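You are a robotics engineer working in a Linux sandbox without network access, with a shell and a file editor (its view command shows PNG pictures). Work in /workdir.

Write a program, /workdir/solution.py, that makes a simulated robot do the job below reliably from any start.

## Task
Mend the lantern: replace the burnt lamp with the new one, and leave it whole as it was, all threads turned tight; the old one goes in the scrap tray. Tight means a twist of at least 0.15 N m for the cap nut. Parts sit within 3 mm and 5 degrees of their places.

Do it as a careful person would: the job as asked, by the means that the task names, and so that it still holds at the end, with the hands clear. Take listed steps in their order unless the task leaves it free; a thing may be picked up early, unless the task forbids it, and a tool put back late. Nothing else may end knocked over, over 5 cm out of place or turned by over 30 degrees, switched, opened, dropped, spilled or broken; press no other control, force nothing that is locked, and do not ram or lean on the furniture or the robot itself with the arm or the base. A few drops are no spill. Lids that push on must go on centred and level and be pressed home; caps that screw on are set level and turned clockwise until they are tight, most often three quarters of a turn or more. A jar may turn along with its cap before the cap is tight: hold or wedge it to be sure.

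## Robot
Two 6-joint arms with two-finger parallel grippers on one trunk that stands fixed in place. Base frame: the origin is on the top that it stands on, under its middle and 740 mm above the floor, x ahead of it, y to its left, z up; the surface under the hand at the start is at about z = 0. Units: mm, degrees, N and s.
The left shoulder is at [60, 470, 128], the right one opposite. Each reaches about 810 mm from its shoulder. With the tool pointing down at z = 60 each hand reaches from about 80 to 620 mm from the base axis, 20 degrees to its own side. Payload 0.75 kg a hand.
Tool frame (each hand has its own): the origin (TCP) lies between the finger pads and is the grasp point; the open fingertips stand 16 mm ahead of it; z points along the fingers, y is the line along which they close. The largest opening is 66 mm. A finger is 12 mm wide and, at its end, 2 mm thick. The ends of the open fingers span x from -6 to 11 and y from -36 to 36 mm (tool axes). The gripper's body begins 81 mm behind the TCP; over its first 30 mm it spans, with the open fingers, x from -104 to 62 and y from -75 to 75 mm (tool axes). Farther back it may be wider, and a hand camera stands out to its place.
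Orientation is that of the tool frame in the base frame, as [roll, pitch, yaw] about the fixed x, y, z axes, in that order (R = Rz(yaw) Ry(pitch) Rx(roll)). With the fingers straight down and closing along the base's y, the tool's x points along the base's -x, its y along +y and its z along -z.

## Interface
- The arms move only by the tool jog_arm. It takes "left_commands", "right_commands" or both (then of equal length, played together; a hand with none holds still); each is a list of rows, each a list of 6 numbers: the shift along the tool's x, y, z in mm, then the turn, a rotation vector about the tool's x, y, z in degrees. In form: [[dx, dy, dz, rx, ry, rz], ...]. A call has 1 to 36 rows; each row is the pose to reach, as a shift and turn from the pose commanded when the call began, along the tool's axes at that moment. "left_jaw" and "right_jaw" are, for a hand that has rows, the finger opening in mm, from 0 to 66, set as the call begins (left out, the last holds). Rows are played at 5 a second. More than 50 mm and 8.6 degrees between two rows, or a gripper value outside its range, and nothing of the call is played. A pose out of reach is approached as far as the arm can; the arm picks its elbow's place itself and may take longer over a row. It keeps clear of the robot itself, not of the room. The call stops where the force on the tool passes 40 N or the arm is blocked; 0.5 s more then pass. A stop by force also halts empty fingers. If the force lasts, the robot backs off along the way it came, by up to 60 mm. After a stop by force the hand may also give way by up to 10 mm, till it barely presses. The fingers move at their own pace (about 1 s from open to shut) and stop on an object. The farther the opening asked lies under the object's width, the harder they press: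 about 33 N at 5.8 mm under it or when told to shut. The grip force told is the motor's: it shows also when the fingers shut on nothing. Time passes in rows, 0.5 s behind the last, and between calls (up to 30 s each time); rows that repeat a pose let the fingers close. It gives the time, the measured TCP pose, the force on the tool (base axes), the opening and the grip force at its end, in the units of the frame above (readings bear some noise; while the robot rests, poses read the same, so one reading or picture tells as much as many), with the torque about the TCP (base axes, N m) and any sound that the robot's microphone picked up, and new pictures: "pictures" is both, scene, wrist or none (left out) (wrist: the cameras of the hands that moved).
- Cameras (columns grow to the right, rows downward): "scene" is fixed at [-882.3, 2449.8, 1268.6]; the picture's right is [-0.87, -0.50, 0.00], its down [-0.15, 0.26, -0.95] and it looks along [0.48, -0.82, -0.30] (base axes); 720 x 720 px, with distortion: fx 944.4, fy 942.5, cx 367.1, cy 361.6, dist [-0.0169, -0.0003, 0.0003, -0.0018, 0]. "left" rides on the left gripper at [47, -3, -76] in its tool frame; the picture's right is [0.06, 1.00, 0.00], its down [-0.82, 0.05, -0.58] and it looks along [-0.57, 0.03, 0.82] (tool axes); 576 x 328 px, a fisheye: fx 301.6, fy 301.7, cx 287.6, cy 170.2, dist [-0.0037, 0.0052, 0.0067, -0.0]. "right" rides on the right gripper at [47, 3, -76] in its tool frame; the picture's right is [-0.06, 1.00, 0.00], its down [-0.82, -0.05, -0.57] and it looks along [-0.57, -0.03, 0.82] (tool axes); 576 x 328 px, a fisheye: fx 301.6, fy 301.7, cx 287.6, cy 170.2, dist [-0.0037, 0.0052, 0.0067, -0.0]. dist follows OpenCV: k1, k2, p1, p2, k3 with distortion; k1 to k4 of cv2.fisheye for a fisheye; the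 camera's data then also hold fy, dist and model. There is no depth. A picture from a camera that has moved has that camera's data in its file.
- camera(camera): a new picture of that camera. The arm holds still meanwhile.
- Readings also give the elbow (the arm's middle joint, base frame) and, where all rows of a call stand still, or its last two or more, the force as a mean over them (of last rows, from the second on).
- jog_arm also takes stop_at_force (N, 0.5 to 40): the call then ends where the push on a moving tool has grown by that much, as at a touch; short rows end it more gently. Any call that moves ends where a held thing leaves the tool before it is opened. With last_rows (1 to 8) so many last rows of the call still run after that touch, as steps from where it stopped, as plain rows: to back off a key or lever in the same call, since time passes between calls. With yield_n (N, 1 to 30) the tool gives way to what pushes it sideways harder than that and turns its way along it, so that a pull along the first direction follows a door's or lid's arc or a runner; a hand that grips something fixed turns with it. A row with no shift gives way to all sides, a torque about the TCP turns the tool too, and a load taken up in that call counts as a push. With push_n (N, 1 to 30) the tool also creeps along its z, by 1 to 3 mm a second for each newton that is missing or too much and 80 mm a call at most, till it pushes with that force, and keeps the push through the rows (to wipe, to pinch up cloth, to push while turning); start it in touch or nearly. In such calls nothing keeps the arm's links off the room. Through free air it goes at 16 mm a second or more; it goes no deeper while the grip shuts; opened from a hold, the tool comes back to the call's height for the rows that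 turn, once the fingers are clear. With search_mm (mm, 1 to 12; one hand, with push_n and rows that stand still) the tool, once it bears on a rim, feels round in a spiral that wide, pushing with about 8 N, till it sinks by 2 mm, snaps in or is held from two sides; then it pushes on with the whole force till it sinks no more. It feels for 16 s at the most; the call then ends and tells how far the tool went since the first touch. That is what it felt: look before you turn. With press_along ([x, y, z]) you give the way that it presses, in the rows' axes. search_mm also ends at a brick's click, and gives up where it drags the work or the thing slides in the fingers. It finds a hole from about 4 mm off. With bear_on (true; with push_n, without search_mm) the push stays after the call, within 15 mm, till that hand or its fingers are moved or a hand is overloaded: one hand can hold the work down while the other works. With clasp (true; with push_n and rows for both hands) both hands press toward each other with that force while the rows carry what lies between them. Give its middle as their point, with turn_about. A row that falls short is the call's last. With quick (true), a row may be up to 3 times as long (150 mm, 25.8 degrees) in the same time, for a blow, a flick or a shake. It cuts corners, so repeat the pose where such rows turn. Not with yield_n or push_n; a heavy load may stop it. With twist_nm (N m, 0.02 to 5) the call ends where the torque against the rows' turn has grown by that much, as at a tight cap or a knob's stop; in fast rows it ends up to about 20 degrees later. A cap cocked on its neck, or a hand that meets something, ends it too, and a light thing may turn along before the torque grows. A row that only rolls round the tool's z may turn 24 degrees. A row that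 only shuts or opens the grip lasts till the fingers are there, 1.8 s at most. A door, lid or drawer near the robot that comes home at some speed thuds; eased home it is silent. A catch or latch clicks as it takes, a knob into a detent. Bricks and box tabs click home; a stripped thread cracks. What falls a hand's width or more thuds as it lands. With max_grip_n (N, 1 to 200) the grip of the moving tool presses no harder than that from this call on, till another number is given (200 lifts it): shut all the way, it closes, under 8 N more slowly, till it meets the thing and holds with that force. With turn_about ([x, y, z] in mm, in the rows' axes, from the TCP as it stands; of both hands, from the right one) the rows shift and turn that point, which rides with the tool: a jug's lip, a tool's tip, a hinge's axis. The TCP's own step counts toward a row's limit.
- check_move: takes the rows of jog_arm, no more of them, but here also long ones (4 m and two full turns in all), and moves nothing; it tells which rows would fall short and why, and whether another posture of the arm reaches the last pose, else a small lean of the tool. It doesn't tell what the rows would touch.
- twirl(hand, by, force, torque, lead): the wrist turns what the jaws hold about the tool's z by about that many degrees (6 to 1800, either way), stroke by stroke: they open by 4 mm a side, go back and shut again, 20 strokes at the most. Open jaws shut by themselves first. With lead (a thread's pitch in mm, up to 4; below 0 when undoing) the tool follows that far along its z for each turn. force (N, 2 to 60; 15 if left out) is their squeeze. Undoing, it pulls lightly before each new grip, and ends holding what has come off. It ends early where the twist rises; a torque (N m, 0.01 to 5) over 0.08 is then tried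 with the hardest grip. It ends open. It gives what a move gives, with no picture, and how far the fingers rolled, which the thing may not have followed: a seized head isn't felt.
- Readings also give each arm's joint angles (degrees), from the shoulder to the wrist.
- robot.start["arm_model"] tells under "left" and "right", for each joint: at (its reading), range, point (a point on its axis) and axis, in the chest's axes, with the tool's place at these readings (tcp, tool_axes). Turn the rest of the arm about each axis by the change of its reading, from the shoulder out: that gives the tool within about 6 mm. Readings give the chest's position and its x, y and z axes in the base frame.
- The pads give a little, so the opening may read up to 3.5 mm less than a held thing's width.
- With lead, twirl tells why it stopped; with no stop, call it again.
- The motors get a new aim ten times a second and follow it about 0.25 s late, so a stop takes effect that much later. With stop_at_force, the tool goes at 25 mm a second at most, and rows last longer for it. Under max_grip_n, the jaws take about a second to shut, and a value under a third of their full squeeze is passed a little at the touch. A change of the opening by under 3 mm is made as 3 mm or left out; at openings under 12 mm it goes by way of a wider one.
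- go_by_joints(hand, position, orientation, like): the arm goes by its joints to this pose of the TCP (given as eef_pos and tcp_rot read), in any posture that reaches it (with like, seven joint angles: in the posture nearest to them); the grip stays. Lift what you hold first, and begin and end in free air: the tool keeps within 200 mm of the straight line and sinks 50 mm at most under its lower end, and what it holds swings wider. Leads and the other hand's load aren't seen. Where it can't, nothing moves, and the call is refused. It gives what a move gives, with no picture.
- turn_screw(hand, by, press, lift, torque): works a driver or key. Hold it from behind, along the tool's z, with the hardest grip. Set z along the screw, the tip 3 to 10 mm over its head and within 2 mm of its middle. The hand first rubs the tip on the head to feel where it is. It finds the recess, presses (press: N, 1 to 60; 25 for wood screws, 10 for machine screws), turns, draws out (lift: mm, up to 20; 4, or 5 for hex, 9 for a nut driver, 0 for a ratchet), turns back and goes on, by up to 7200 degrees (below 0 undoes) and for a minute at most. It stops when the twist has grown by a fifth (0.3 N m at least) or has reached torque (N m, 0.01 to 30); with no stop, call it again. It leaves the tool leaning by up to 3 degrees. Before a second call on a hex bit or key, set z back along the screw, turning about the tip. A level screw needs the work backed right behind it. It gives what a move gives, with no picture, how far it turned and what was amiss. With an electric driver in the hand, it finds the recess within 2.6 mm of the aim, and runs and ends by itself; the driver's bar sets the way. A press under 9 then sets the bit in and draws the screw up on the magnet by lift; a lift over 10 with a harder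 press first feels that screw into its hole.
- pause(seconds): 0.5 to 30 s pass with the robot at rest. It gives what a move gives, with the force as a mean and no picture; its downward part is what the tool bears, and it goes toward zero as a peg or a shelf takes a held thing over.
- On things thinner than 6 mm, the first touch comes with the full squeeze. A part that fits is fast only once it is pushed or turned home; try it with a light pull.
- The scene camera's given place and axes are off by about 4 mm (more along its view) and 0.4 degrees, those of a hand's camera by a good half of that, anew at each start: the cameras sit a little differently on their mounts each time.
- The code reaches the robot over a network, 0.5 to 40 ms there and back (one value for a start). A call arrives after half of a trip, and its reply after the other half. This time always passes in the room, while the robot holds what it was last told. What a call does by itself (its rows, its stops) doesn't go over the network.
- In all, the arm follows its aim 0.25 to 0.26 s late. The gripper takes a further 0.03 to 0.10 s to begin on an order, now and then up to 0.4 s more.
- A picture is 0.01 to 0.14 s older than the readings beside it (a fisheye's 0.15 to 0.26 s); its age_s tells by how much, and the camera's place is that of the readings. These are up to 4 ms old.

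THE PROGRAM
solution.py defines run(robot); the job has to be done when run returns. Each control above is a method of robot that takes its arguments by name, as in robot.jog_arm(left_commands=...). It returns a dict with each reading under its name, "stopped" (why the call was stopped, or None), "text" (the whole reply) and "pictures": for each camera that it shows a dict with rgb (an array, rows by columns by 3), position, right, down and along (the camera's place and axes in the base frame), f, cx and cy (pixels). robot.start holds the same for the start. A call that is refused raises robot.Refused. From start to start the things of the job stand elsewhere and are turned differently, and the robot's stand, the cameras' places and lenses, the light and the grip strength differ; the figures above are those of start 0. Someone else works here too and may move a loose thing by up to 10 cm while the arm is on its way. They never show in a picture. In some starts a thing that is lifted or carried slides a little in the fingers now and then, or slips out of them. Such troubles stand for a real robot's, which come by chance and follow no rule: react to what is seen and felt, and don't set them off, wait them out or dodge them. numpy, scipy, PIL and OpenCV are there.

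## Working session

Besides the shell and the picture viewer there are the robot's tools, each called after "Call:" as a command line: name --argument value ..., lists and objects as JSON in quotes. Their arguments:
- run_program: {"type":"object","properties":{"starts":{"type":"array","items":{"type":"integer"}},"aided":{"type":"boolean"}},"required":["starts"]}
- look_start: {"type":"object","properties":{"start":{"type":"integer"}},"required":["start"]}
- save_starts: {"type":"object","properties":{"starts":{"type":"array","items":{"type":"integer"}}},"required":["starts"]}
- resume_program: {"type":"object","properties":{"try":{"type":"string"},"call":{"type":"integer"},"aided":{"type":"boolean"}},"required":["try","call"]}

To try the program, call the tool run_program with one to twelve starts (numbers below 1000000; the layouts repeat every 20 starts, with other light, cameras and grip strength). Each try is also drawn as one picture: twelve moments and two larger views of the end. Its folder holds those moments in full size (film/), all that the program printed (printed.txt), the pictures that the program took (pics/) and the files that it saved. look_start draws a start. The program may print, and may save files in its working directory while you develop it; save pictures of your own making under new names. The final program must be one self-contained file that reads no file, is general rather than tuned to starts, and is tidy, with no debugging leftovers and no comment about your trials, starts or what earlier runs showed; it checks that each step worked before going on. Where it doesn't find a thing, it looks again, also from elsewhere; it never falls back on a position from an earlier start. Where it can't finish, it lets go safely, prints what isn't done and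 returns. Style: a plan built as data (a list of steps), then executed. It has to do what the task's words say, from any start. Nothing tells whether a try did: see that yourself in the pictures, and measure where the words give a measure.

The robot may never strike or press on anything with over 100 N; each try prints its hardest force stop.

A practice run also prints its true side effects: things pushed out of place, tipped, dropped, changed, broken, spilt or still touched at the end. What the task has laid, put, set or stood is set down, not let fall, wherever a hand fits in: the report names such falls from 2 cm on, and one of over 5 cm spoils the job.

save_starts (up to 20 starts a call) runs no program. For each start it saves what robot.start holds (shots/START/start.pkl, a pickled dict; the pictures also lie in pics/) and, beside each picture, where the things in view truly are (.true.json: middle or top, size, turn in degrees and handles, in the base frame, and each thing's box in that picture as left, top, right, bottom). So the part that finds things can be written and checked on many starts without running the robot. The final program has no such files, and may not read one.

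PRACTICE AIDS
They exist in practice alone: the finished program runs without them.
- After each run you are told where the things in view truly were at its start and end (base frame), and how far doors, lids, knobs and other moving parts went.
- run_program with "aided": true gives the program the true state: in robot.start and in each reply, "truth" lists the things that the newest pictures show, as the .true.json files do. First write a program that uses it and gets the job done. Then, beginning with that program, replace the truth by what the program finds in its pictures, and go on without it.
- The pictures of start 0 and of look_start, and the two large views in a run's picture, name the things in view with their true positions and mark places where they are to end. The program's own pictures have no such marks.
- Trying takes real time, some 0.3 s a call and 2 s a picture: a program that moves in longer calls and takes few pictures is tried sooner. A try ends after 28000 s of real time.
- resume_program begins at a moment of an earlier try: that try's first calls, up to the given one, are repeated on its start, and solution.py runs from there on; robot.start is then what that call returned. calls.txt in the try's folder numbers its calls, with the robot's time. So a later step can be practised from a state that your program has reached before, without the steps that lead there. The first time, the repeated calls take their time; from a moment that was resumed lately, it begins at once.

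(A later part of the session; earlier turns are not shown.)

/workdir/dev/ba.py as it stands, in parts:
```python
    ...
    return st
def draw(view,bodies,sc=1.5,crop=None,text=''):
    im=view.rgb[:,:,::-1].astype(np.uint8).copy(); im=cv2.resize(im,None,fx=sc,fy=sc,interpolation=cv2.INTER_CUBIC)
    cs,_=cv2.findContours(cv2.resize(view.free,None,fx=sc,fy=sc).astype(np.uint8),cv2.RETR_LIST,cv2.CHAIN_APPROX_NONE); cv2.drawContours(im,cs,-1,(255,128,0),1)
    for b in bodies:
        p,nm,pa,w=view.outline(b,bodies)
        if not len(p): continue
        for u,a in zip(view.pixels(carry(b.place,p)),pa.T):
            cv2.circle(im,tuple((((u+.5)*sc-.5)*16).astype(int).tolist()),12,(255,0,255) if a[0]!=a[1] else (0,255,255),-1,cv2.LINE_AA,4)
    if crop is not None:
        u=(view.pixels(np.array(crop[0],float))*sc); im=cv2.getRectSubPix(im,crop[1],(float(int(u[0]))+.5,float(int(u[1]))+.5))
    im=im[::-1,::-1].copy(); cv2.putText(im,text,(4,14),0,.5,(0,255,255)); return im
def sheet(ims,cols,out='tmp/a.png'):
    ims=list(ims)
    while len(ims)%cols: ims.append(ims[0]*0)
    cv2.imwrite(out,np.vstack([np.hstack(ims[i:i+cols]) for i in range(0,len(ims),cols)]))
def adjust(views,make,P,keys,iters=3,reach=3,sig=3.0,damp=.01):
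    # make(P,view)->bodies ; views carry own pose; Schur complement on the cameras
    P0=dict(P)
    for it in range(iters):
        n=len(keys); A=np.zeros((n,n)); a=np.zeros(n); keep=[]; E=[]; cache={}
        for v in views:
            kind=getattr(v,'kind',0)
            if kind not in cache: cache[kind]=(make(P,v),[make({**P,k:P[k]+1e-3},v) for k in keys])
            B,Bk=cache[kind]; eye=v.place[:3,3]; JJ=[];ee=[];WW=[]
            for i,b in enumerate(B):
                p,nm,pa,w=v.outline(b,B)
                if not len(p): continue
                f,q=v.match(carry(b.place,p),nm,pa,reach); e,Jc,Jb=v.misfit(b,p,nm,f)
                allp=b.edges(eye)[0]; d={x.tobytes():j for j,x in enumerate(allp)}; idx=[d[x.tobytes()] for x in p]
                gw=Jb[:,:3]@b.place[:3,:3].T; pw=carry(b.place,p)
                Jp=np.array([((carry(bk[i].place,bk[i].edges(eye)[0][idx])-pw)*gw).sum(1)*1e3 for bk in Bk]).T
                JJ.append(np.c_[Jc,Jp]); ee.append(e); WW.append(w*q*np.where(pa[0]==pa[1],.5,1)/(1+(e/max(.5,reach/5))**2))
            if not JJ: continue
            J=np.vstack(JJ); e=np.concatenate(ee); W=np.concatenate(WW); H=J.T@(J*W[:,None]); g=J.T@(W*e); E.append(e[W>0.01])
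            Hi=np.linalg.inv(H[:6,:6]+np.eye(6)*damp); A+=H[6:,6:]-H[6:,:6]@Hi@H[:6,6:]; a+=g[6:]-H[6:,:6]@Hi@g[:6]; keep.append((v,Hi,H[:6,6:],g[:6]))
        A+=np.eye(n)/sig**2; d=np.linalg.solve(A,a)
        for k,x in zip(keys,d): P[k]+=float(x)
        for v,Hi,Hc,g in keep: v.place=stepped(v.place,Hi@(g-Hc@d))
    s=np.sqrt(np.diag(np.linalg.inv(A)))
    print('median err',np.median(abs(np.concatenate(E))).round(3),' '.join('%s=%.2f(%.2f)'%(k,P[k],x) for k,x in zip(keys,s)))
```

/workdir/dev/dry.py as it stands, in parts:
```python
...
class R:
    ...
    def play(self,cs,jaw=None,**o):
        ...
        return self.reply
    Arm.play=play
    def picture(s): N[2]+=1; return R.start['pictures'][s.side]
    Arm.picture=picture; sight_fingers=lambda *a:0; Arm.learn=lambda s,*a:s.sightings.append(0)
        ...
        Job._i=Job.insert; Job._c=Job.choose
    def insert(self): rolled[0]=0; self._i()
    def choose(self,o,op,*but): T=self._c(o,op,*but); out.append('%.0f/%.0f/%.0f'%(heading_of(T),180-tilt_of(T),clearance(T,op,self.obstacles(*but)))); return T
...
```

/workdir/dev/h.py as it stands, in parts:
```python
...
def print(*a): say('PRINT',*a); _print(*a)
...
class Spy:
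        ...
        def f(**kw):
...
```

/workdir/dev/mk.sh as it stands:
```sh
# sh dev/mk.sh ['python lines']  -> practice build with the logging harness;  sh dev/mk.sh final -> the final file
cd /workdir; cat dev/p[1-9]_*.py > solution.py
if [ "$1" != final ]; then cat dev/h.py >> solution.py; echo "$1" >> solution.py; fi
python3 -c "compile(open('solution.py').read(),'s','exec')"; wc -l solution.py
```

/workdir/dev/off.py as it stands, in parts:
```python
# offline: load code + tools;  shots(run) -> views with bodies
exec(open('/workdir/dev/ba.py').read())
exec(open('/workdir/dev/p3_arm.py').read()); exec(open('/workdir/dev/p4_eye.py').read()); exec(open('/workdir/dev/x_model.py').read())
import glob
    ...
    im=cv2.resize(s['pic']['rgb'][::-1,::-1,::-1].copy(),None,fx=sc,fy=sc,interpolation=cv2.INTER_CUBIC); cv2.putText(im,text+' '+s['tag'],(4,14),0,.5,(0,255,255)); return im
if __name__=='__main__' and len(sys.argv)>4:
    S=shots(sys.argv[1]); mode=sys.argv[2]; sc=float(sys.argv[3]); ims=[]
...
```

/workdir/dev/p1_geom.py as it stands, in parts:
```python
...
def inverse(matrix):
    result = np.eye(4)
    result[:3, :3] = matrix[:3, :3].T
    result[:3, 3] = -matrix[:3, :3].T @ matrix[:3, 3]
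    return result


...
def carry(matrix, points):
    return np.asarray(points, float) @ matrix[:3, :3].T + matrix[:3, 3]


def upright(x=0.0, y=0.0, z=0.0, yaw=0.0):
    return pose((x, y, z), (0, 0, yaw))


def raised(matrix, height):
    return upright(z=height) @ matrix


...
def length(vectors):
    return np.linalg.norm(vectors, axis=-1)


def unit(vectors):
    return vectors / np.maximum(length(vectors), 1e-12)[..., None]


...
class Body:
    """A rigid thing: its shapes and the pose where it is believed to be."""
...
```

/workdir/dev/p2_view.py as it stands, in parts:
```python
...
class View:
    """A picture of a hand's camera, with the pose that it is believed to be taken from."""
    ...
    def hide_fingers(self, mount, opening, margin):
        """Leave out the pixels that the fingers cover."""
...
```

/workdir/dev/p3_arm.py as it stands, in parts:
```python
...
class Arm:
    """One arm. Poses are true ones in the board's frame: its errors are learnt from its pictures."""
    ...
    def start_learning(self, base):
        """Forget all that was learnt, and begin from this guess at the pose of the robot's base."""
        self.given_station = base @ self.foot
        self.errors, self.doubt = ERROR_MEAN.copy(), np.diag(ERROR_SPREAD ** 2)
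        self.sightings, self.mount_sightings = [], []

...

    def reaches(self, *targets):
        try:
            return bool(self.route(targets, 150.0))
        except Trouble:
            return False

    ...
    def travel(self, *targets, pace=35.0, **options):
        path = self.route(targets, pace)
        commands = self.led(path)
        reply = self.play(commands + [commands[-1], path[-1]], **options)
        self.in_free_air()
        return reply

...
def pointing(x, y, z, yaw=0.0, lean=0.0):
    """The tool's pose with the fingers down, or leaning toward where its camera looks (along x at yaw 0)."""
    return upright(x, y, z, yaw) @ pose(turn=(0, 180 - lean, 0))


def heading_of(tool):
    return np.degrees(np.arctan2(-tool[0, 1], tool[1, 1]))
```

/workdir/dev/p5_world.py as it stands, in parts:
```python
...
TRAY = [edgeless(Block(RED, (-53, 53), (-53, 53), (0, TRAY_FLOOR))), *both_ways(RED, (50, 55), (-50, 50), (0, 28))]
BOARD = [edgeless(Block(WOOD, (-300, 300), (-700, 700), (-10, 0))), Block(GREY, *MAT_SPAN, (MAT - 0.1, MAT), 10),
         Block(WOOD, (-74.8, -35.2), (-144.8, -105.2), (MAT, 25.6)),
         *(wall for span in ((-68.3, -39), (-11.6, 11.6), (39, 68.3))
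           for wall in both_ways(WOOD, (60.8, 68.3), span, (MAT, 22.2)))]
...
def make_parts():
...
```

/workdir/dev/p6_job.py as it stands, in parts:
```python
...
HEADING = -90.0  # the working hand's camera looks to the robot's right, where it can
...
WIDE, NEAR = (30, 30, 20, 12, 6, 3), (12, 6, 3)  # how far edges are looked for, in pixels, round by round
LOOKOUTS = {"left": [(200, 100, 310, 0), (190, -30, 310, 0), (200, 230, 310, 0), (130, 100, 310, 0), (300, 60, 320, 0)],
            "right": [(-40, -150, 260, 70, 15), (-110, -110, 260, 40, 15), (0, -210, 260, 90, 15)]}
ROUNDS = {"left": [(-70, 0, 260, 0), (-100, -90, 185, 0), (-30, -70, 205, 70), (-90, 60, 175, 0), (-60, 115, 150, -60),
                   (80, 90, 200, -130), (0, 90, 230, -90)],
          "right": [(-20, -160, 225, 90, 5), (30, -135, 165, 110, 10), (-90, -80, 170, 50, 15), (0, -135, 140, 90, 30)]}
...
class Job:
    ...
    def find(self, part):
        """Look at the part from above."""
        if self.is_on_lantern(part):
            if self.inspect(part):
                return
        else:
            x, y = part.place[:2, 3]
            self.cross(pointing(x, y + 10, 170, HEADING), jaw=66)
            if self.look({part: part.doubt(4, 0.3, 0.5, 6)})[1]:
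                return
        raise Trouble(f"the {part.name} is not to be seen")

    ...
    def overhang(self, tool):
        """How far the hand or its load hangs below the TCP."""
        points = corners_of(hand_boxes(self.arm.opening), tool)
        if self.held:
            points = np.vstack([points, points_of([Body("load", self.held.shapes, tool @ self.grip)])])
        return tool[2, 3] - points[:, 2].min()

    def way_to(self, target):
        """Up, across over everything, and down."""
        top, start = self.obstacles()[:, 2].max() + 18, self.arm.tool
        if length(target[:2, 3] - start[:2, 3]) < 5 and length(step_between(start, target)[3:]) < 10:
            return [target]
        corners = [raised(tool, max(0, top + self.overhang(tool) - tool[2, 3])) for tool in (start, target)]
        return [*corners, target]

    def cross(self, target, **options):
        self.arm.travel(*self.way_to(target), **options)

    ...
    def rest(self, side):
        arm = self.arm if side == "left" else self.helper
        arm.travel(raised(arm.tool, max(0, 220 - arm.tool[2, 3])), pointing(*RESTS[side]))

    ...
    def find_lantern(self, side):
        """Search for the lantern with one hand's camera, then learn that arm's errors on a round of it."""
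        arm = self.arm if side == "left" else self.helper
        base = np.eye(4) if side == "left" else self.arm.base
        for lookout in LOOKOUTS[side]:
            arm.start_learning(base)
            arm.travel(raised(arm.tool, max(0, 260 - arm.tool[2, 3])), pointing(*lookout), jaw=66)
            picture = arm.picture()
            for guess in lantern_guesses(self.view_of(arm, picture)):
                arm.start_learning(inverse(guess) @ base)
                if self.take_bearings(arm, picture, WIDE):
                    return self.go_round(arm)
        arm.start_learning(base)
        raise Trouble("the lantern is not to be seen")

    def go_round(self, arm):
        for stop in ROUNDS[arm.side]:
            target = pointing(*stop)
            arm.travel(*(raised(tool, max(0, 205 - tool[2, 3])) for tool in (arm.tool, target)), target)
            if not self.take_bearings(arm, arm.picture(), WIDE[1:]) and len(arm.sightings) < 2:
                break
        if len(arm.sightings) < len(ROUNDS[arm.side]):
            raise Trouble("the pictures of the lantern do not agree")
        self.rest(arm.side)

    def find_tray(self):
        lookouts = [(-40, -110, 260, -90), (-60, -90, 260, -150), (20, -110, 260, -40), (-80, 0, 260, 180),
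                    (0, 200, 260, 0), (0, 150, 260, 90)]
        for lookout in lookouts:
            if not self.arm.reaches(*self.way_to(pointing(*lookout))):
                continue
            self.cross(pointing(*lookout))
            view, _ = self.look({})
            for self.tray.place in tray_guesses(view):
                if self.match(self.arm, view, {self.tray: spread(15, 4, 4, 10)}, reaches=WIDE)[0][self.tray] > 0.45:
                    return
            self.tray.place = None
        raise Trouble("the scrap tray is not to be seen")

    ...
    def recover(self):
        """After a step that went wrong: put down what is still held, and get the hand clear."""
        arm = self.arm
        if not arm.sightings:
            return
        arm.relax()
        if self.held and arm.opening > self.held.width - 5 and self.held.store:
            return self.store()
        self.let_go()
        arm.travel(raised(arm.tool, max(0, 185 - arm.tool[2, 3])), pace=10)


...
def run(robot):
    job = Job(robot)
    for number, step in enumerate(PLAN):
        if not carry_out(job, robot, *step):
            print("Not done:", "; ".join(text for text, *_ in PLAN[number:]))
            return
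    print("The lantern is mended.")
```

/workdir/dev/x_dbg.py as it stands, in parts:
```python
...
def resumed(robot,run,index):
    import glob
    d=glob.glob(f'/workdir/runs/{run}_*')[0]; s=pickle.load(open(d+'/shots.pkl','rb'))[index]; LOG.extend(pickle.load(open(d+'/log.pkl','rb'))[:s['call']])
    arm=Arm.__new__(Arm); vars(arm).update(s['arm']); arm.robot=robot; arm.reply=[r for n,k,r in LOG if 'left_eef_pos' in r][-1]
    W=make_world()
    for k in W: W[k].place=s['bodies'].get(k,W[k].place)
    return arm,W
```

View /workdir/tmp/a.png

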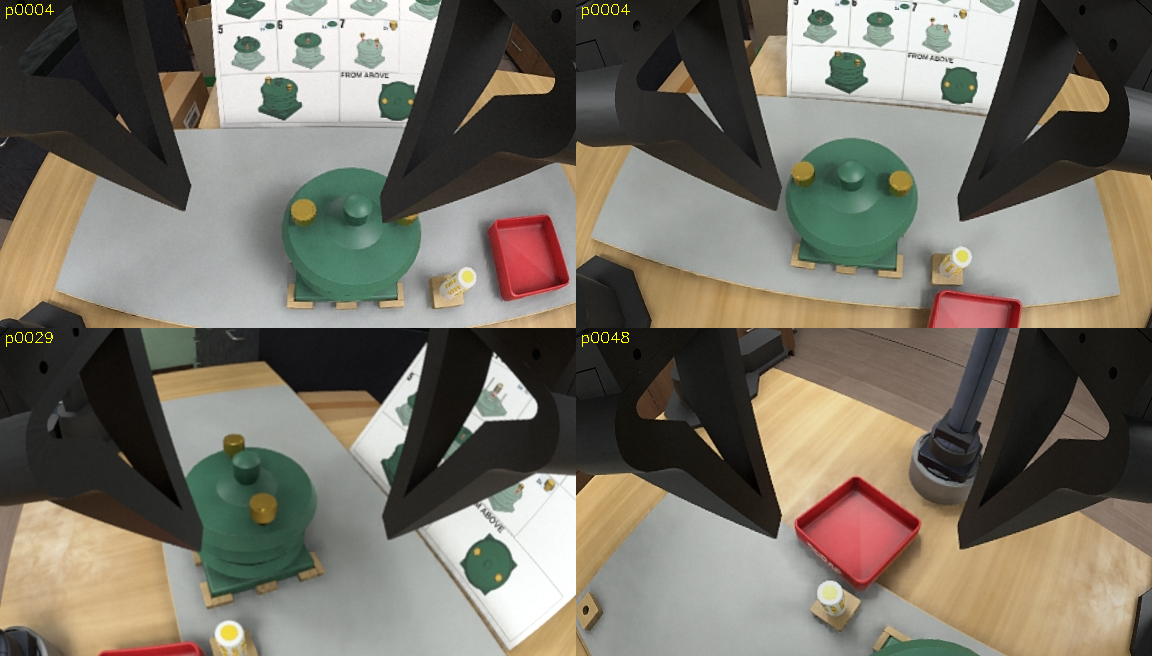

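```bash
cd /workdir && python3 - <<'E'
p='dev/p3_arm.py'; s=open(p).read()
s=s.replace('''    def reaches(self, *targets):''','''    def at_least(self, tool, height):
        """The pose raised to that height, and drawn toward the shoulder if it would be out of reach there."""
        if tool[2, 3] >= height:
            return tool
        tool = raised(tool, height - tool[2, 3])
        span = 0.965 * length(np.diff(self.pivots[[1, 2, 4]], axis=0)).sum()
        wrist = carry(tool @ inverse(self.home_pose), self.pivots[4]) - carry(self.base, self.pivots[1])
        excess = length(wrist[:2]) - np.sqrt(span ** 2 - wrist[2] ** 2)
        return upright(*-unit(wrist[:2]) * max(0, excess)) @ tool

    def reaches(self, *targets):''')
open(p,'w').write(s)
p='dev/p6_job.py'; s=open(p).read()
s=s.replace("corners = [raised(tool, max(0, top + self.overhang(tool) - tool[2, 3])) for tool in (start, target)]\n        return [*corners, target]","return [*(self.arm.at_least(tool, top + self.overhang(tool)) for tool in (start, target)), target]")
s=s.replace("raised(arm.tool, max(0, 220 - arm.tool[2, 3]))","arm.at_least(arm.tool, 220)").replace("raised(arm.tool, max(0, 260 - arm.tool[2, 3]))","arm.at_least(arm.tool, 250)").replace("raised(tool, max(0, 205 - tool[2, 3]))","arm.at_least(tool, 205)").replace("raised(arm.tool, max(0, 185 - arm.tool[2, 3]))","raised(arm.tool, 25), arm.at_least(arm.tool, 185)")
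i=s.index("LOOKOUTS = "); j=s.index("ROUNDS = ")
s=s[:i]+'''LOOKOUTS = {"left": [(230, 80, 290, 0, 12), (230, 10, 290, -20, 20), (230, 190, 290, 0, 12), (150, 80, 290, 0, 12),
                     (320, 100, 290, -20, 20), (200, 130, 290, -40, 10)],
            "right": [(-30, -100, 260, 70, 22), (-90, -70, 260, 40, 22), (0, -170, 260, 90, 22),
                      (30, -130, 260, 100, 22)]}
'''+s[j:]
s=s.replace("lookouts = [(-40, -110, 260, -90), (-60, -90, 260, -150), (20, -110, 260, -40), (-80, 0, 260, 180),","lookouts = [(-40, -150, 230, -90, 25), (-60, -80, 230, -130, 15), (20, -130, 230, -60, 25), (-80, 0, 230, 180),")
open(p,'w').write(s)
p='dev/dry.py'; s=open(p).read()
s=s.replace("    Arm.play=play\n","    Arm.play=play; Arm.press=lambda s,f: play(s,[s.joints])\n").replace("self._i()","self._i(); self.arm.travel(raised(self.arm.tool,2))")
open(p,'w').write(s)
E
python3 dev/dry.py 2>&1 | cut -c1-300| tail -20; cat > tmp/r.py <<'E'
import glob,pickle
exec(''.join(open(f).read() for f in sorted(glob.glob('/workdir/dev/p[1-9]_*.py'))))
class R: start=pickle.load(open('/workdir/shots/0/start.pkl','rb'))
for side in ('left','right'):
    a=Arm(R,side); span=length(np.diff(a.pivots[[1,2,4]],axis=0)).sum(); f=lambda p:int(length(carry(pointing(*p)@inverse(a.home_pose),a.pivots[4])-carry(a.base,a.pivots[1])))
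    if side=='left': print(span,[f(p) for p in LOOKOUTS[side]])
    for y in (60,110):
        a.start_learning(upright(-290,-y)); print(side,y,[f(p) for p in (LOOKOUTS[side] if side=='right' else [(-40, -150, 230, -90, 25), (-60, -80, 230, -130, 15), (20, -130, 230, -60, 25),(-55,-115,170,-90)])+ROUNDS[side]])
E
python3 tmp/r.py
```

```text
The lantern is mended.
0 [440, 767.4000000000045, 77] 6 -90/0/13 -84/0/17 -90/0/13 -91/0/27 -90/0/20 -90/0/47 -90/0/11 -90/0/47 -90/0/13 -90/0/55 45/0/4 -75/50/12 -90/0/36 -90/0/5 -90/0/55 -90/0/13 -90/0/47 -90/0/11 -90/0/47 -90/0/20 -90/0/23 -90/0/13 -90/0/27 -90/0/13
The lantern is mended.
3 [438, 765.8000000000046, 77] 6 -90/0/13 -88/0/21 -90/0/13 -93/0/26 -90/0/20 -90/0/47 -90/0/11 -90/0/47 -90/0/13 -90/0/55 45/0/4 -60/50/12 -90/0/49 -90/0/5 -90/0/55 -90/0/13 -90/0/47 -90/0/11 -90/0/47 -90/0/20 -90/0/23 -90/0/13 -90/0/27 -90/0/13
The lantern is mended.
3 [438, 767.2000000000046, 77] 9 -90/0/13 -88/0/21 -90/0/13 -93/0/26 -90/0/20 -90/0/47 -90/0/11 -90/0/47 -90/0/13 -90/0/55 45/0/4 -90/60/8 -90/0/49 -90/0/5 -90/0/55 -90/0/13 -90/0/47 -90/0/11 -90/0/47 -90/0/20 -90/0/23 -90/0/13 -90/0/27 -90/0/13
The lantern is mended.
1 [440, 767.0000000000047, 77] 6 -90/0/13 -84/0/17 -90/0/13 -91/0/27 -90/0/20 -90/0/47 -90/0/11 -90/0/47 -90/0/13 -90/0/55 45/0/4 -60/40/22 -90/0/33 -90/0/5 -90/0/55 -90/0/13 -90/0/47 -90/0/11 -90/0/47 -90/0/20 -90/0/23 -90/0/13 -90/0/27 -90/0/13
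605.9916120968601 [544, 569, 471, 531, 529, 492]
left 60 [584, 575, 584, 603, 551, 577, 589, 450, 406, 521, 496]
left 110 [545, 536, 545, 560, 515, 534, 549, 412, 371, 492, 465]
right 60 [510, 526, 484, 530, 506, 509, 485, 417]
right 110 [547, 566, 515, 563, 542, 546, 528, 454]
```

```bash
cd /workdir && python3 - <<'E'
p='dev/p3_arm.py'; s=open(p).read()
i=s.index("    def at_least"); j=s.index("    def reaches")
s=s[:i]+'''    def within_reach(self, tool):
        """The pose, drawn toward the shoulder if it lies too far out."""
        span = 0.965 * length(np.diff(self.pivots[[1, 2, 4]], axis=0)).sum()
        wrist = carry(tool @ inverse(self.home_pose), self.pivots[4]) - carry(self.base, self.pivots[1])
        excess = length(wrist[:2]) - np.sqrt(span ** 2 - wrist[2] ** 2)
        return upright(*-unit(wrist[:2]) * max(0, excess)) @ tool

    def at_least(self, tool, height):
        return tool if tool[2, 3] >= height else self.within_reach(raised(tool, height - tool[2, 3]))

'''+s[j:]
open(p,'w').write(s)
p='dev/p6_job.py'; s=open(p).read()
s=s.replace("self.cross(pointing(x, y + 10, 170, HEADING), jaw=66)","self.cross(self.arm.within_reach(pointing(x, y + 10, 165, HEADING)), jaw=66)").replace("(-30, -70, 205, 70)","(-40, -60, 205, 70)")
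open(p,'w').write(s)
E
sh dev/mk.sh
```

```text
1447 solution.py
```

Call:
run_program --starts '[0,1,2,3,5,6,7,8]' --aided true

```text
start 0: the program ran to its end; ended at 483 s after 281 calls; force stops 0; side effects: none; picture: runs/023_start0/film.png
truly, at the start (base frame, mm): louvre ring middle [290.0, 110.0, 65.0], turned -90.0 degrees; louvre ring middle [290.0, 110.0, 93.0], turned -90.0 degrees; lantern hood middle [290.0, 110.0, 126.0], turned -90.0 degrees; new lamp middle [235.0, -15.0, 51.0], turned -90.0 degrees; cap nut middle [290.0, 158.0, 126.0], turned -90.0 degrees; cap nut middle [290.0, 62.0, 126.0], turned -90.0 degrees; scrap tray top [148.0, -47.0, 13.0], turned 82.0 degrees; lantern base middle [290.0, 110.0, 70.0], turned -90.0 degrees; lantern repair board middle [350.0, 110.0, 13.0], turned -90.0 degrees; scrap tray middle [146.0, -47.0, 23.0], turned 82.0 degrees; lantern leaflet middle [624.0, 51.0, 133.0], turned -89.0 degrees
truly, at the end (base frame, mm): lens tube middle [291.0, 373.0, 50.0], turned -90.0 degrees; louvre ring middle [290.0, 110.0, 65.0], turned -90.0 degrees; louvre ring middle [399.0, 294.0, 33.0], turned -90.0 degrees; lantern hood middle [397.0, 449.0, 39.0], turned -90.0 degrees; new lamp middle [235.0, -15.0, 51.0], turned -90.0 degrees; cap nut middle [235.0, 248.0, 25.0], turned -164.0 degrees; cap nut middle [235.0, 303.0, 25.0], turned -144.0 degrees; burnt lamp middle [290.0, 110.0, 65.0], turned -90.0 degrees; scrap tray top [147.0, -47.0, 13.0], turned 82.0 degrees; lantern base middle [290.0, 110.0, 70.0], turned -90.0 degrees; lantern repair board middle [350.0, 110.0, 13.0], turned -90.0 degrees; scrap tray middle [146.0, -47.0, 23.0], turned 82.0 degrees; lantern leaflet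 middle [624.0, 51.0, 133.0], turned -89.0 degrees
lay the burnt lamp in the scrap tray: the burnt lamp is not to be seen
lay the burnt lamp in the scrap tray: the burnt lamp is not to be seen
lay the burnt lamp in the scrap tray: the burnt lamp is not to be seen
Not done from 9

start 1: the program ran to its end; ended at 495 s after 289 calls; force stops 0; side effects: none; picture: runs/023_start1/film.png
truly, at the start (base frame, mm): louvre ring middle [290.0, 110.0, 65.0], turned -90.0 degrees; louvre ring middle [290.0, 110.0, 93.0], turned -90.0 degrees; lantern hood middle [290.0, 110.0, 126.0], turned -90.0 degrees; new lamp middle [235.0, -15.0, 51.0], turned -90.0 degrees; cap nut middle [290.0, 158.0, 126.0], turned -90.0 degrees; cap nut middle [290.0, 62.0, 126.0], turned -90.0 degrees; scrap tray top [221.0, -114.0, 18.0], turned 80.0 degrees; scrap tray middle [221.0, -114.0, 28.0], turned 80.0 degrees; lantern base middle [290.0, 110.0, 70.0], turned -90.0 degrees; lantern repair board middle [350.0, 110.0, 13.0], turned -90.0 degrees; lantern leaflet middle [620.0, 110.0, 133.0], turned -90.0 degrees
truly, at the end (base frame, mm): lens tube middle [291.0, 374.0, 50.0], turned -90.0 degrees; louvre ring middle [289.0, 111.0, 65.0], turned -90.0 degrees; louvre ring middle [399.0, 293.0, 33.0], turned -89.0 degrees; lantern hood middle [399.0, 450.0, 39.0], turned -90.0 degrees; new lamp middle [235.0, -15.0, 51.0], turned -90.0 degrees; cap nut middle [234.0, 249.0, 25.0], turned -155.0 degrees; cap nut middle [236.0, 302.0, 25.0], turned -150.0 degrees; burnt lamp middle [289.0, 111.0, 65.0], turned -90.0 degrees; scrap tray top [221.0, -114.0, 18.0], turned 80.0 degrees; lantern base middle [289.0, 111.0, 70.0], turned -90.0 degrees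; lantern repair board middle [350.0, 110.0, 13.0], turned -90.0 degrees; scrap tray middle [221.0, -114.0, 28.0], turned 80.0 degrees; lantern leaflet middle [620.0, 110.0, 133.0], turned -90.0 degrees
lay the burnt lamp in the scrap tray: the burnt lamp is not to be seen
lay the burnt lamp in the scrap tray: the burnt lamp is not to be seen
lay the burnt lamp in the scrap tray: the burnt lamp is not to be seen
Not done from 9

start 2: the program ran to its end; ended at 499 s after 293 calls; force stops 0; side effects: none; picture: runs/023_start2/film.png
truly, at the start (base frame, mm): louvre ring middle [290.0, 110.0, 65.0], turned -90.0 degrees; louvre ring middle [290.0, 110.0, 93.0], turned -90.0 degrees; lantern hood middle [290.0, 110.0, 126.0], turned -90.0 degrees; new lamp middle [235.0, -15.0, 51.0], turned -90.0 degrees; cap nut middle [290.0, 158.0, 126.0], turned -90.0 degrees; cap nut middle [290.0, 62.0, 126.0], turned -90.0 degrees; scrap tray top [265.0, -150.0, 18.0], turned -90.0 degrees; lantern base middle [290.0, 110.0, 70.0], turned -90.0 degrees; scrap tray middle [265.0, -150.0, 28.0], turned -90.0 degrees; lantern repair board middle [350.0, 110.0, 13.0], turned -90.0 degrees; lantern leaflet middle [622.0, 86.0, 133.0], turned -90.0 degrees
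truly, at the end (base frame, mm): lens tube middle [291.0, 373.0, 50.0], turned -90.0 degrees; louvre ring middle [289.0, 111.0, 65.0], turned -90.0 degrees; louvre ring middle [400.0, 292.0, 33.0], turned -90.0 degrees; lantern hood middle [401.0, 449.0, 39.0], turned -90.0 degrees; new lamp middle [235.0, -15.0, 51.0], turned -90.0 degrees; cap nut middle [236.0, 248.0, 25.0], turned -151.0 degrees; cap nut middle [235.0, 302.0, 25.0], turned -157.0 degrees; burnt lamp middle [289.0, 111.0, 65.0], turned -90.0 degrees; scrap tray top [265.0, -150.0, 18.0], turned -90.0 degrees; lantern base middle [289.0, 111.0, 70.0], turned -90.0 degrees; lantern repair board middle [350.0, 110.0, 13.0], turned -90.0 degrees; scrap tray middle [265.0, -150.0, 28.0], turned -90.0 degrees; lantern leaflet middle [622.0, 86.0, 133.0], turned -90.0 degrees
take the tube out: the tube is not to be seen
take the tube out: the tube is not to be seen
lay the burnt lamp in the scrap tray: the burnt lamp is not to be seen
lay the burnt lamp in the scrap tray: the burnt lamp is not to be seen
lay the burnt lamp in the scrap tray: the burnt lamp is not to be seen
Not done from 9

start 3: the program ran to its end; ended at 493 s after 290 calls; force stops 0; side effects: none; picture: runs/023_start3/film.png
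truly, at the start (base frame, mm): louvre ring middle [290.0, 60.0, 65.0], turned -90.0 degrees; louvre ring middle [290.0, 60.0, 93.0], turned -90.0 degrees; lantern hood middle [290.0, 60.0, 126.0], turned -90.0 degrees; new lamp middle [235.0, -65.0, 51.0], turned -90.0 degrees; cap nut middle [290.0, 108.0, 126.0], turned -90.0 degrees; cap nut middle [290.0, 12.0, 126.0], turned -90.0 degrees; scrap tray top [265.0, -200.0, 18.0], turned -90.0 degrees; lantern base middle [290.0, 60.0, 70.0], turned -90.0 degrees; scrap tray middle [265.0, -200.0, 28.0], turned -90.0 degrees; lantern repair board middle [350.0, 60.0, 13.0], turned -90.0 degrees; lantern leaflet middle [620.0, 60.0, 133.0], turned -90.0 degrees
truly, at the end (base frame, mm): lens tube middle [290.0, 323.0, 50.0], turned -90.0 degrees; louvre ring middle [289.0, 60.0, 65.0], turned -90.0 degrees; louvre ring middle [400.0, 243.0, 33.0], turned -90.0 degrees; lantern hood middle [399.0, 399.0, 39.0], turned -90.0 degrees; new lamp middle [235.0, -65.0, 51.0], turned -90.0 degrees; cap nut middle [236.0, 198.0, 25.0], turned -154.0 degrees; cap nut middle [233.0, 254.0, 25.0], turned -151.0 degrees; burnt lamp middle [289.0, 60.0, 65.0], turned -90.0 degrees; scrap tray top [265.0, -200.0, 18.0], turned -90.0 degrees; lantern base middle [289.0, 60.0, 70.0], turned -90.0 degrees; lantern repair board middle [350.0, 60.0, 13.0], turned -90.0 degrees; scrap tray middle [265.0, -200.0, 28.0], turned -90.0 degrees; lantern leaflet middle [620.0, 60.0, 133.0], turned -90.0 degrees
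take the tube out: the tube is not to be seen
lay the burnt lamp in the scrap tray: the burnt lamp is not to be seen
lay the burnt lamp in the scrap tray: the burnt lamp is not to be seen
lay the burnt lamp in the scrap tray: the burnt lamp is not to be seen
Not done from 9

start 5: the program ran to its end; ended at 468 s after 271 calls; force stops 0; side effects: none; picture: runs/023_start5/film.png
truly, at the start (base frame, mm): louvre ring middle [290.0, 60.0, 65.0], turned -90.0 degrees; louvre ring middle [290.0, 60.0, 93.0], turned -90.0 degrees; lantern hood middle [290.0, 60.0, 126.0], turned -90.0 degrees; new lamp middle [235.0, -65.0, 51.0], turned -90.0 degrees; cap nut middle [290.0, 108.0, 126.0], turned -90.0 degrees; cap nut middle [290.0, 12.0, 126.0], turned -90.0 degrees; scrap tray top [265.0, -200.0, 18.0], turned -90.0 degrees; lantern base middle [290.0, 60.0, 70.0], turned -90.0 degrees; scrap tray middle [265.0, -200.0, 28.0], turned -90.0 degrees; lantern repair board middle [350.0, 60.0, 13.0], turned -90.0 degrees; lantern leaflet middle [620.0, 60.0, 133.0], turned -90.0 degrees
truly, at the end (base frame, mm): lens tube middle [289.0, 323.0, 50.0], turned -90.0 degrees; louvre ring middle [289.0, 60.0, 65.0], turned -90.0 degrees; louvre ring middle [397.0, 244.0, 33.0], turned -90.0 degrees; lantern hood middle [399.0, 400.0, 39.0], turned -90.0 degrees; new lamp middle [235.0, -65.0, 51.0], turned -90.0 degrees; cap nut middle [234.0, 198.0, 25.0], turned -144.0 degrees; cap nut middle [236.0, 255.0, 25.0], turned -148.0 degrees; burnt lamp middle [290.0, 60.0, 65.0], turned -90.0 degrees; scrap tray top [265.0, -200.0, 18.0], turned -90.0 degrees; lantern base middle [290.0, 60.0, 70.0], turned -90.0 degrees; lantern repair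 board middle [350.0, 60.0, 13.0], turned -90.0 degrees; scrap tray middle [265.0, -200.0, 28.0], turned -90.0 degrees; lantern leaflet middle [620.0, 60.0, 133.0], turned -90.0 degrees
lay the burnt lamp in the scrap tray: the burnt lamp is not to be seen
lay the burnt lamp in the scrap tray: the burnt lamp is not to be seen
lay the burnt lamp in the scrap tray: the burnt lamp is not to be seen
Not done from 9

start 6: the program ran to its end; ended at 484 s after 281 calls; force stops 0; side effects: none; picture: runs/023_start6/film.png
truly, at the start (base frame, mm): louvre ring middle [290.0, 110.0, 65.0], turned -90.0 degrees; louvre ring middle [290.0, 110.0, 93.0], turned -90.0 degrees; lantern hood middle [290.0, 110.0, 126.0], turned -90.0 degrees; new lamp middle [235.0, -15.0, 51.0], turned -90.0 degrees; cap nut middle [290.0, 158.0, 126.0], turned -90.0 degrees; cap nut middle [290.0, 62.0, 126.0], turned -90.0 degrees; scrap tray top [265.0, -150.0, 18.0], turned -90.0 degrees; lantern base middle [290.0, 110.0, 70.0], turned -90.0 degrees; lantern repair board middle [350.0, 110.0, 13.0], turned -90.0 degrees; scrap tray middle [265.0, -150.0, 28.0], turned -90.0 degrees; lantern leaflet middle [620.0, 110.0, 133.0], turned -90.0 degrees
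truly, at the end (base frame, mm): lens tube middle [289.0, 373.0, 50.0], turned -90.0 degrees; louvre ring middle [289.0, 110.0, 65.0], turned -90.0 degrees; louvre ring middle [399.0, 294.0, 33.0], turned -90.0 degrees; lantern hood middle [398.0, 449.0, 39.0], turned -90.0 degrees; new lamp middle [235.0, -15.0, 51.0], turned -90.0 degrees; cap nut middle [234.0, 250.0, 25.0], turned -141.0 degrees; cap nut middle [235.0, 303.0, 25.0], turned -158.0 degrees; burnt lamp middle [289.0, 110.0, 65.0], turned -90.0 degrees; scrap tray top [265.0, -150.0, 18.0], turned -90.0 degrees; lantern base middle [289.0, 110.0, 70.0], turned -90.0 degrees; lantern repair board middle [350.0, 110.0, 13.0], turned -90.0 degrees; scrap tray middle [265.0, -150.0, 28.0], turned -90.0 degrees; lantern leaflet middle [620.0, 110.0, 133.0], turned -90.0 degrees
lay the burnt lamp in the scrap tray: the burnt lamp is not to be seen
lay the burnt lamp in the scrap tray: the burnt lamp is not to be seen
lay the burnt lamp in the scrap tray: the burnt lamp is not to be seen
Not done from 9

start 7: the program ran to its end; ended at 468 s after 269 calls; force stops 0; side effects: none; picture: runs/023_start7/film.png
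truly, at the start (base frame, mm): louvre ring middle [290.0, 60.0, 65.0], turned -90.0 degrees; louvre ring middle [290.0, 60.0, 93.0], turned -90.0 degrees; lantern hood middle [290.0, 60.0, 126.0], turned -90.0 degrees; new lamp middle [235.0, -65.0, 51.0], turned -90.0 degrees; cap nut middle [290.0, 108.0, 126.0], turned -90.0 degrees; cap nut middle [290.0, 12.0, 126.0], turned -90.0 degrees; scrap tray top [265.0, -200.0, 18.0], turned -90.0 degrees; scrap tray middle [265.0, -200.0, 28.0], turned -90.0 degrees; lantern base middle [290.0, 60.0, 70.0], turned -90.0 degrees; lantern repair board middle [350.0, 60.0, 13.0], turned -90.0 degrees; lantern leaflet middle [620.0, 60.0, 133.0], turned -90.0 degrees
truly, at the end (base frame, mm): lens tube middle [289.0, 324.0, 50.0], turned -90.0 degrees; louvre ring middle [289.0, 61.0, 65.0], turned -90.0 degrees; louvre ring middle [398.0, 242.0, 33.0], turned -90.0 degrees; lantern hood middle [397.0, 400.0, 39.0], turned -90.0 degrees; new lamp middle [235.0, -65.0, 51.0], turned -90.0 degrees; cap nut middle [235.0, 199.0, 25.0], turned -154.0 degrees; cap nut middle [235.0, 254.0, 25.0], turned -180.0 degrees; burnt lamp middle [289.0, 60.0, 65.0], turned -90.0 degrees; scrap tray top [265.0, -200.0, 18.0], turned -90.0 degrees; lantern base middle [289.0, 60.0, 70.0], turned -90.0 degrees; lantern repair board middle [350.0, 60.0, 13.0], turned -90.0 degrees; scrap tray middle [265.0, -200.0, 28.0], turned -90.0 degrees; lantern leaflet middle [620.0, 60.0, 133.0], turned -90.0 degrees
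lay the burnt lamp in the scrap tray: the burnt lamp is not to be seen
lay the burnt lamp in the scrap tray: the burnt lamp is not to be seen
lay the burnt lamp in the scrap tray: the burnt lamp is not to be seen
Not done from 9

start 8: the program ran to its end; ended at 464 s after 268 calls; force stops 0; side effects: none; picture: runs/023_start8/film.png
truly, at the start (base frame, mm): louvre ring middle [290.0, 110.0, 65.0], turned -90.0 degrees; louvre ring middle [290.0, 110.0, 93.0], turned -90.0 degrees; lantern hood middle [290.0, 110.0, 126.0], turned -90.0 degrees; new lamp middle [235.0, -15.0, 51.0], turned -90.0 degrees; cap nut middle [290.0, 158.0, 126.0], turned -90.0 degrees; cap nut middle [290.0, 62.0, 126.0], turned -90.0 degrees; scrap tray top [265.0, -150.0, 18.0], turned -90.0 degrees; lantern base middle [290.0, 110.0, 70.0], turned -90.0 degrees; scrap tray middle [265.0, -150.0, 28.0], turned -90.0 degrees; lantern repair board middle [350.0, 110.0, 13.0], turned -90.0 degrees; lantern leaflet middle [620.0, 110.0, 133.0], turned -90.0 degrees
truly, at the end (base frame, mm): lens tube middle [290.0, 373.0, 50.0], turned -90.0 degrees; louvre ring middle [289.0, 111.0, 65.0], turned -90.0 degrees; louvre ring middle [398.0, 293.0, 33.0], turned -90.0 degrees; lantern hood middle [400.0, 449.0, 39.0], turned -90.0 degrees; new lamp middle [235.0, -15.0, 51.0], turned -90.0 degrees; cap nut middle [236.0, 249.0, 25.0], turned -140.0 degrees; cap nut middle [235.0, 304.0, 25.0], turned -158.0 degrees; burnt lamp middle [290.0, 110.0, 65.0], turned -90.0 degrees; scrap tray top [265.0, -150.0, 18.0], turned -90.0 degrees; lantern base middle [290.0, 110.0, 70.0], turned -90.0 degrees; lantern repair board middle [350.0, 110.0, 13.0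], turned -90.0 degrees; scrap tray middle [265.0, -150.0, 28.0], turned -90.0 degrees; lantern leaflet middle [620.0, 110.0, 133.0], turned -90.0 degrees
lay the burnt lamp in the scrap tray: the burnt lamp is not to be seen
lay the burnt lamp in the scrap tray: the burnt lamp is not to be seen
lay the burnt lamp in the scrap tray: the burnt lamp is not to be seen
Not done from 9
```

```bash
cd /workdir; grep -h "END" runs/023*/dbg.txt | tr '\n' ' '; cat > dev/sc.py <<'E'
# score statistics of doubted bodies per step:  python3 dev/sc.py RUN [first step]
import pickle,glob,sys,collections,numpy as np
T=collections.OrderedDict()
for d in sorted(glob.glob(f'/workdir/runs/{sys.argv[1]}*')):
    S=pickle.load(open(d+'/shots.pkl','rb')); st=pickle.load(open(d+'/states.pkl','rb')); cnt=collections.Counter()
    for s in S:
        step=max(x['step'] for x in st if x['call']<s['call']); cnt[step]+=1
        if step<int((sys.argv+[3])[2]): continue
        for k,v in s['scores'].items():
            T.setdefault((step,cnt[step]),{}).setdefault(k+('*' if s['held']==k else ''),[]).append(v)
for key in sorted(T): print(*key,'|',', '.join('%s %.0f/%.0f'%(k,100*min(v),100*np.median(v)) for k,v in T[key].items() if max(v)>.15))
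E
python3 dev/sc.py 023; cat > dev/v.py <<'E'
# offline viewer:  python3 dev/v.py raw|fit SCALE RUN_startS:idx[,idx] ...
import glob,pickle,sys
exec(''.join(open(f).read() for f in sorted(glob.glob('/workdir/dev/p[1-9]_*.py'))))
np.set_printoptions(precision=2, suppress=True, linewidth=200)
_s=open('/workdir/dev/ba.py').read(); exec(_s[_s.index('def draw'):_s.index('def adjust')])
def shots(run):
    d=glob.glob(f'/workdir/runs/{run.replace("/","_start")}')[0]; S=pickle.load(open(d+'/shots.pkl','rb'))
    for s in S: s['dir']=d
    return S
def rebuild(s):
    v=View({**s['pic'],'rgb':cv2.imread(s['dir']+'/p%04d.png'%s['call'])[...,::-1]},s['place']); v.hide_fingers(s['mount'],s['opening'],3)
    W={'board':Body('board',BOARD,np.eye(4)),'tray':Body('tray',TRAY),**make_parts()}; W={k:b for k,b in W.items() if k=='board' or k in s['bodies']}
    for k,p in s['bodies'].items(): W[k].place=p
    return v,W
def p6(T): return np.r_[T[:3,3],np.degrees(np.arcsin(np.clip(T[:2,2],-1,1)))*np.sign(T[2,2]),heading_of(T)].round(1)
if __name__=='__main__':
    mode,sc=sys.argv[1],float(sys.argv[2]); ims=[]
    for a in sys.argv[3:]:
        r,idx,*name=a.split(':'); S=shots(r)
        for i in map(int,idx.split(',')):
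            v,W=rebuild(S[i]); crop=(carry(W[name[0]].place,(0,0,getattr(W[name[0]],'hold',0)*.75)),(400,400)) if name else None
            ims.append(draw(v,list(W.values()) if mode=='fit' else [],sc,crop,text=f'{r}:{i}'))
    sheet(ims,min(len(ims),1740//ims[0].shape[1]))
E
grep -n "look\|STEP\|burnt\|tube" runs/023_start2/dbg.txt | sed -n '/STEP 8/,$p' | tr -s ' ' | cut -c1-130 | head -24
```

```text
#281 === END real 791 cpu 24 #289 === END real 804 cpu 23 #293 === END real 832 cpu 24 #290 === END real 811 cpu 24 #271 === END real 784 cpu 23 #281 === END real 800 cpu 24 #269 === END real 810 cpu 23 #268 === END real 797 cpu 24 3 1 | board 75/85
3 2 | board 52/53, tray 66/80
3 3 | tray 58/61
4 1 | board 61/67, base 30/41, hood 84/88, left nut 70/76, right nut 87/91
4 2 | left nut* 89/97
4 3 | left nut* 82/93
4 4 | board 66/71, left nut 73/82
5 1 | board 58/71, hood 90/93, right nut 69/76
5 2 | right nut* 90/93
5 3 | right nut* 67/90
5 4 | board 68/73, right nut 70/78
6 1 | board 56/68, base 50/57, hood 87/91
6 2 | hood* 90/93
6 3 | hood* 98/99
6 4 | board 59/80, hood 98/99
7 1 | board 54/71, base 61/71, lower ring 0/0, burnt lamp 23/29, tube 60/81, upper ring 77/85
7 2 | upper ring* 84/88
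7 3 | upper ring* 77/82
7 4 | board 60/76, upper ring 90/91
8 1 | board 60/73, base 71/80, lower ring 80/86, burnt lamp 34/41, tube 74/84
8 2 | tube* 75/79
8 3 | tube* 30/45
8 4 | board 68/74, tube 44/51
8 5 | board 72/74, tube 43/46
8 6 | board 72/72, tube 46/46
9 1 | board 80/88
9 2 | board 57/57, tray 69/81
9 3 | tray 61/61, board 66/74, base 74/82, lower ring 82/87, burnt lamp 26/32
9 4 | board 71/87, base 83/83, lower ring 87/87, burnt lamp 36/36
9 5 | board 53/73, tray 71/77
9 6 | board 57/74, tray 64/64, base 76/80, lower ring 81/87, burnt lamp 24/29
9 7 | tray 59/59, board 58/86, base 77/77, lower ring 87/87, burnt lamp 30/30
9 8 | board 69/75, base 83/83, lower ring 84/84, burnt lamp 35/35, tray 68/77
9 9 | board 53/74, base 76/80, lower ring 85/87, burnt lamp 23/28
9 10 | board 52/52, tray 69/69
9 11 | tray 55/55, board 59/59, base 75/75, lower ring 86/86, burnt lamp 34/34
9 12 | board 72/72, base 81/81, lower ring 87/87, burnt lamp 32/32
216:#226 === STEP 8 take the tube out real 735 cpu 20
218:#229 look 31 l [ 0. -0. -0.1 -0. 0. 0. ] board 0.74
221:#229 burnt lamp 0.41 [-0.5 0.7 33.6 -0. 0. -0. ] TRUE-me [-0.5 0.3 -0.1] tilt 0
222:#229 tube 0.80 [-1. 0.8 40.7 0.4 -0.1 -0. ] TRUE-me [-0.2 0.2 -0.2] tilt 0
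229:#239 look 32 l [-0. 0. -0. 0. -0. -0.] 
230:#239 tube 0.76 [-2.7 1.3 89.6 0.2 -0.5 -0.2] TRUE-me [-0.4 0. -1.1] tilt 0
233:#242 look 33 l [ 0. 0. -0. 0. 0. 0.] 
234:#242 tube 0.45 [ -0.9 264.2 37.6 0.6 0.4 -0.2] TRUE-me [ 0.5 -0.5 -1.1] tilt 1
241:#249 look 34 l [-0.1 -0. -0.1 -0. -0. 0. ] board 0.73
242:#249 tube 0.45 [ 0.6 263.3 14.1 0. 0.1 0.4] TRUE-me [ 0.4 -0.4 0.4] tilt 0
243:#249 PRINT take the tube out: the tube is not to be seen
249:#256 look 35 l [ 0.1 -0.1 -0.1 0. -0. -0. ] board 0.72
250:#256 tube 0.43 [ 0.4 263.4 14.1 0. 0.1 0.4] TRUE-me [ 0.6 -0.5 0.4] tilt 0
251:#256 PRINT take the tube out: the tube is not to be seen
257:#263 look 36 l [ 0.1 -0. -0.1 -0. 0. -0. ] board 0.72
258:#263 tube 0.46 [ 0.6 263.5 14.1 0. 0.1 0.4] TRUE-me [ 0.4 -0.6 0.4] tilt 0
259:#263 === STEP 9 lay the burnt lamp in the scrap tray real 792 cpu 22
261:#266 look 37 l [ 0. 0. -0.1 0. 0.1 0. ] board 0.84
262:#266 look 38 l [ 0. 0. -0. -0. 0. 0.] 
265:#269 look 39 l [-0. 0. -0.1 -0. -0. 0. ] board 0.74
268:#269 burnt lamp 0.26 [ 0. 0.4 33.6 -0.5 0.3 -0. ] TRUE-me [-0.7 0.4 -0.1] tilt 0
269:#269 PRINT lay the burnt lamp in the scrap tray: the burnt lamp is not to be seen
275:#276 look 40 l [-0.1 -0. -0.1 0.1 -0. 0. ] board 0.82
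276:#276 look 41 l [ 0. 0. -0. -0. 0. 0.] 
```

```bash
cd /workdir && python3 dev/v.py fit 3.5 023/2:39:'burnt lamp' 023/2:33,34,31:tube 023/0:33,34:tube 023/5:37:'burnt lamp' 023/5:33:tube
```

```text
(no output)
```

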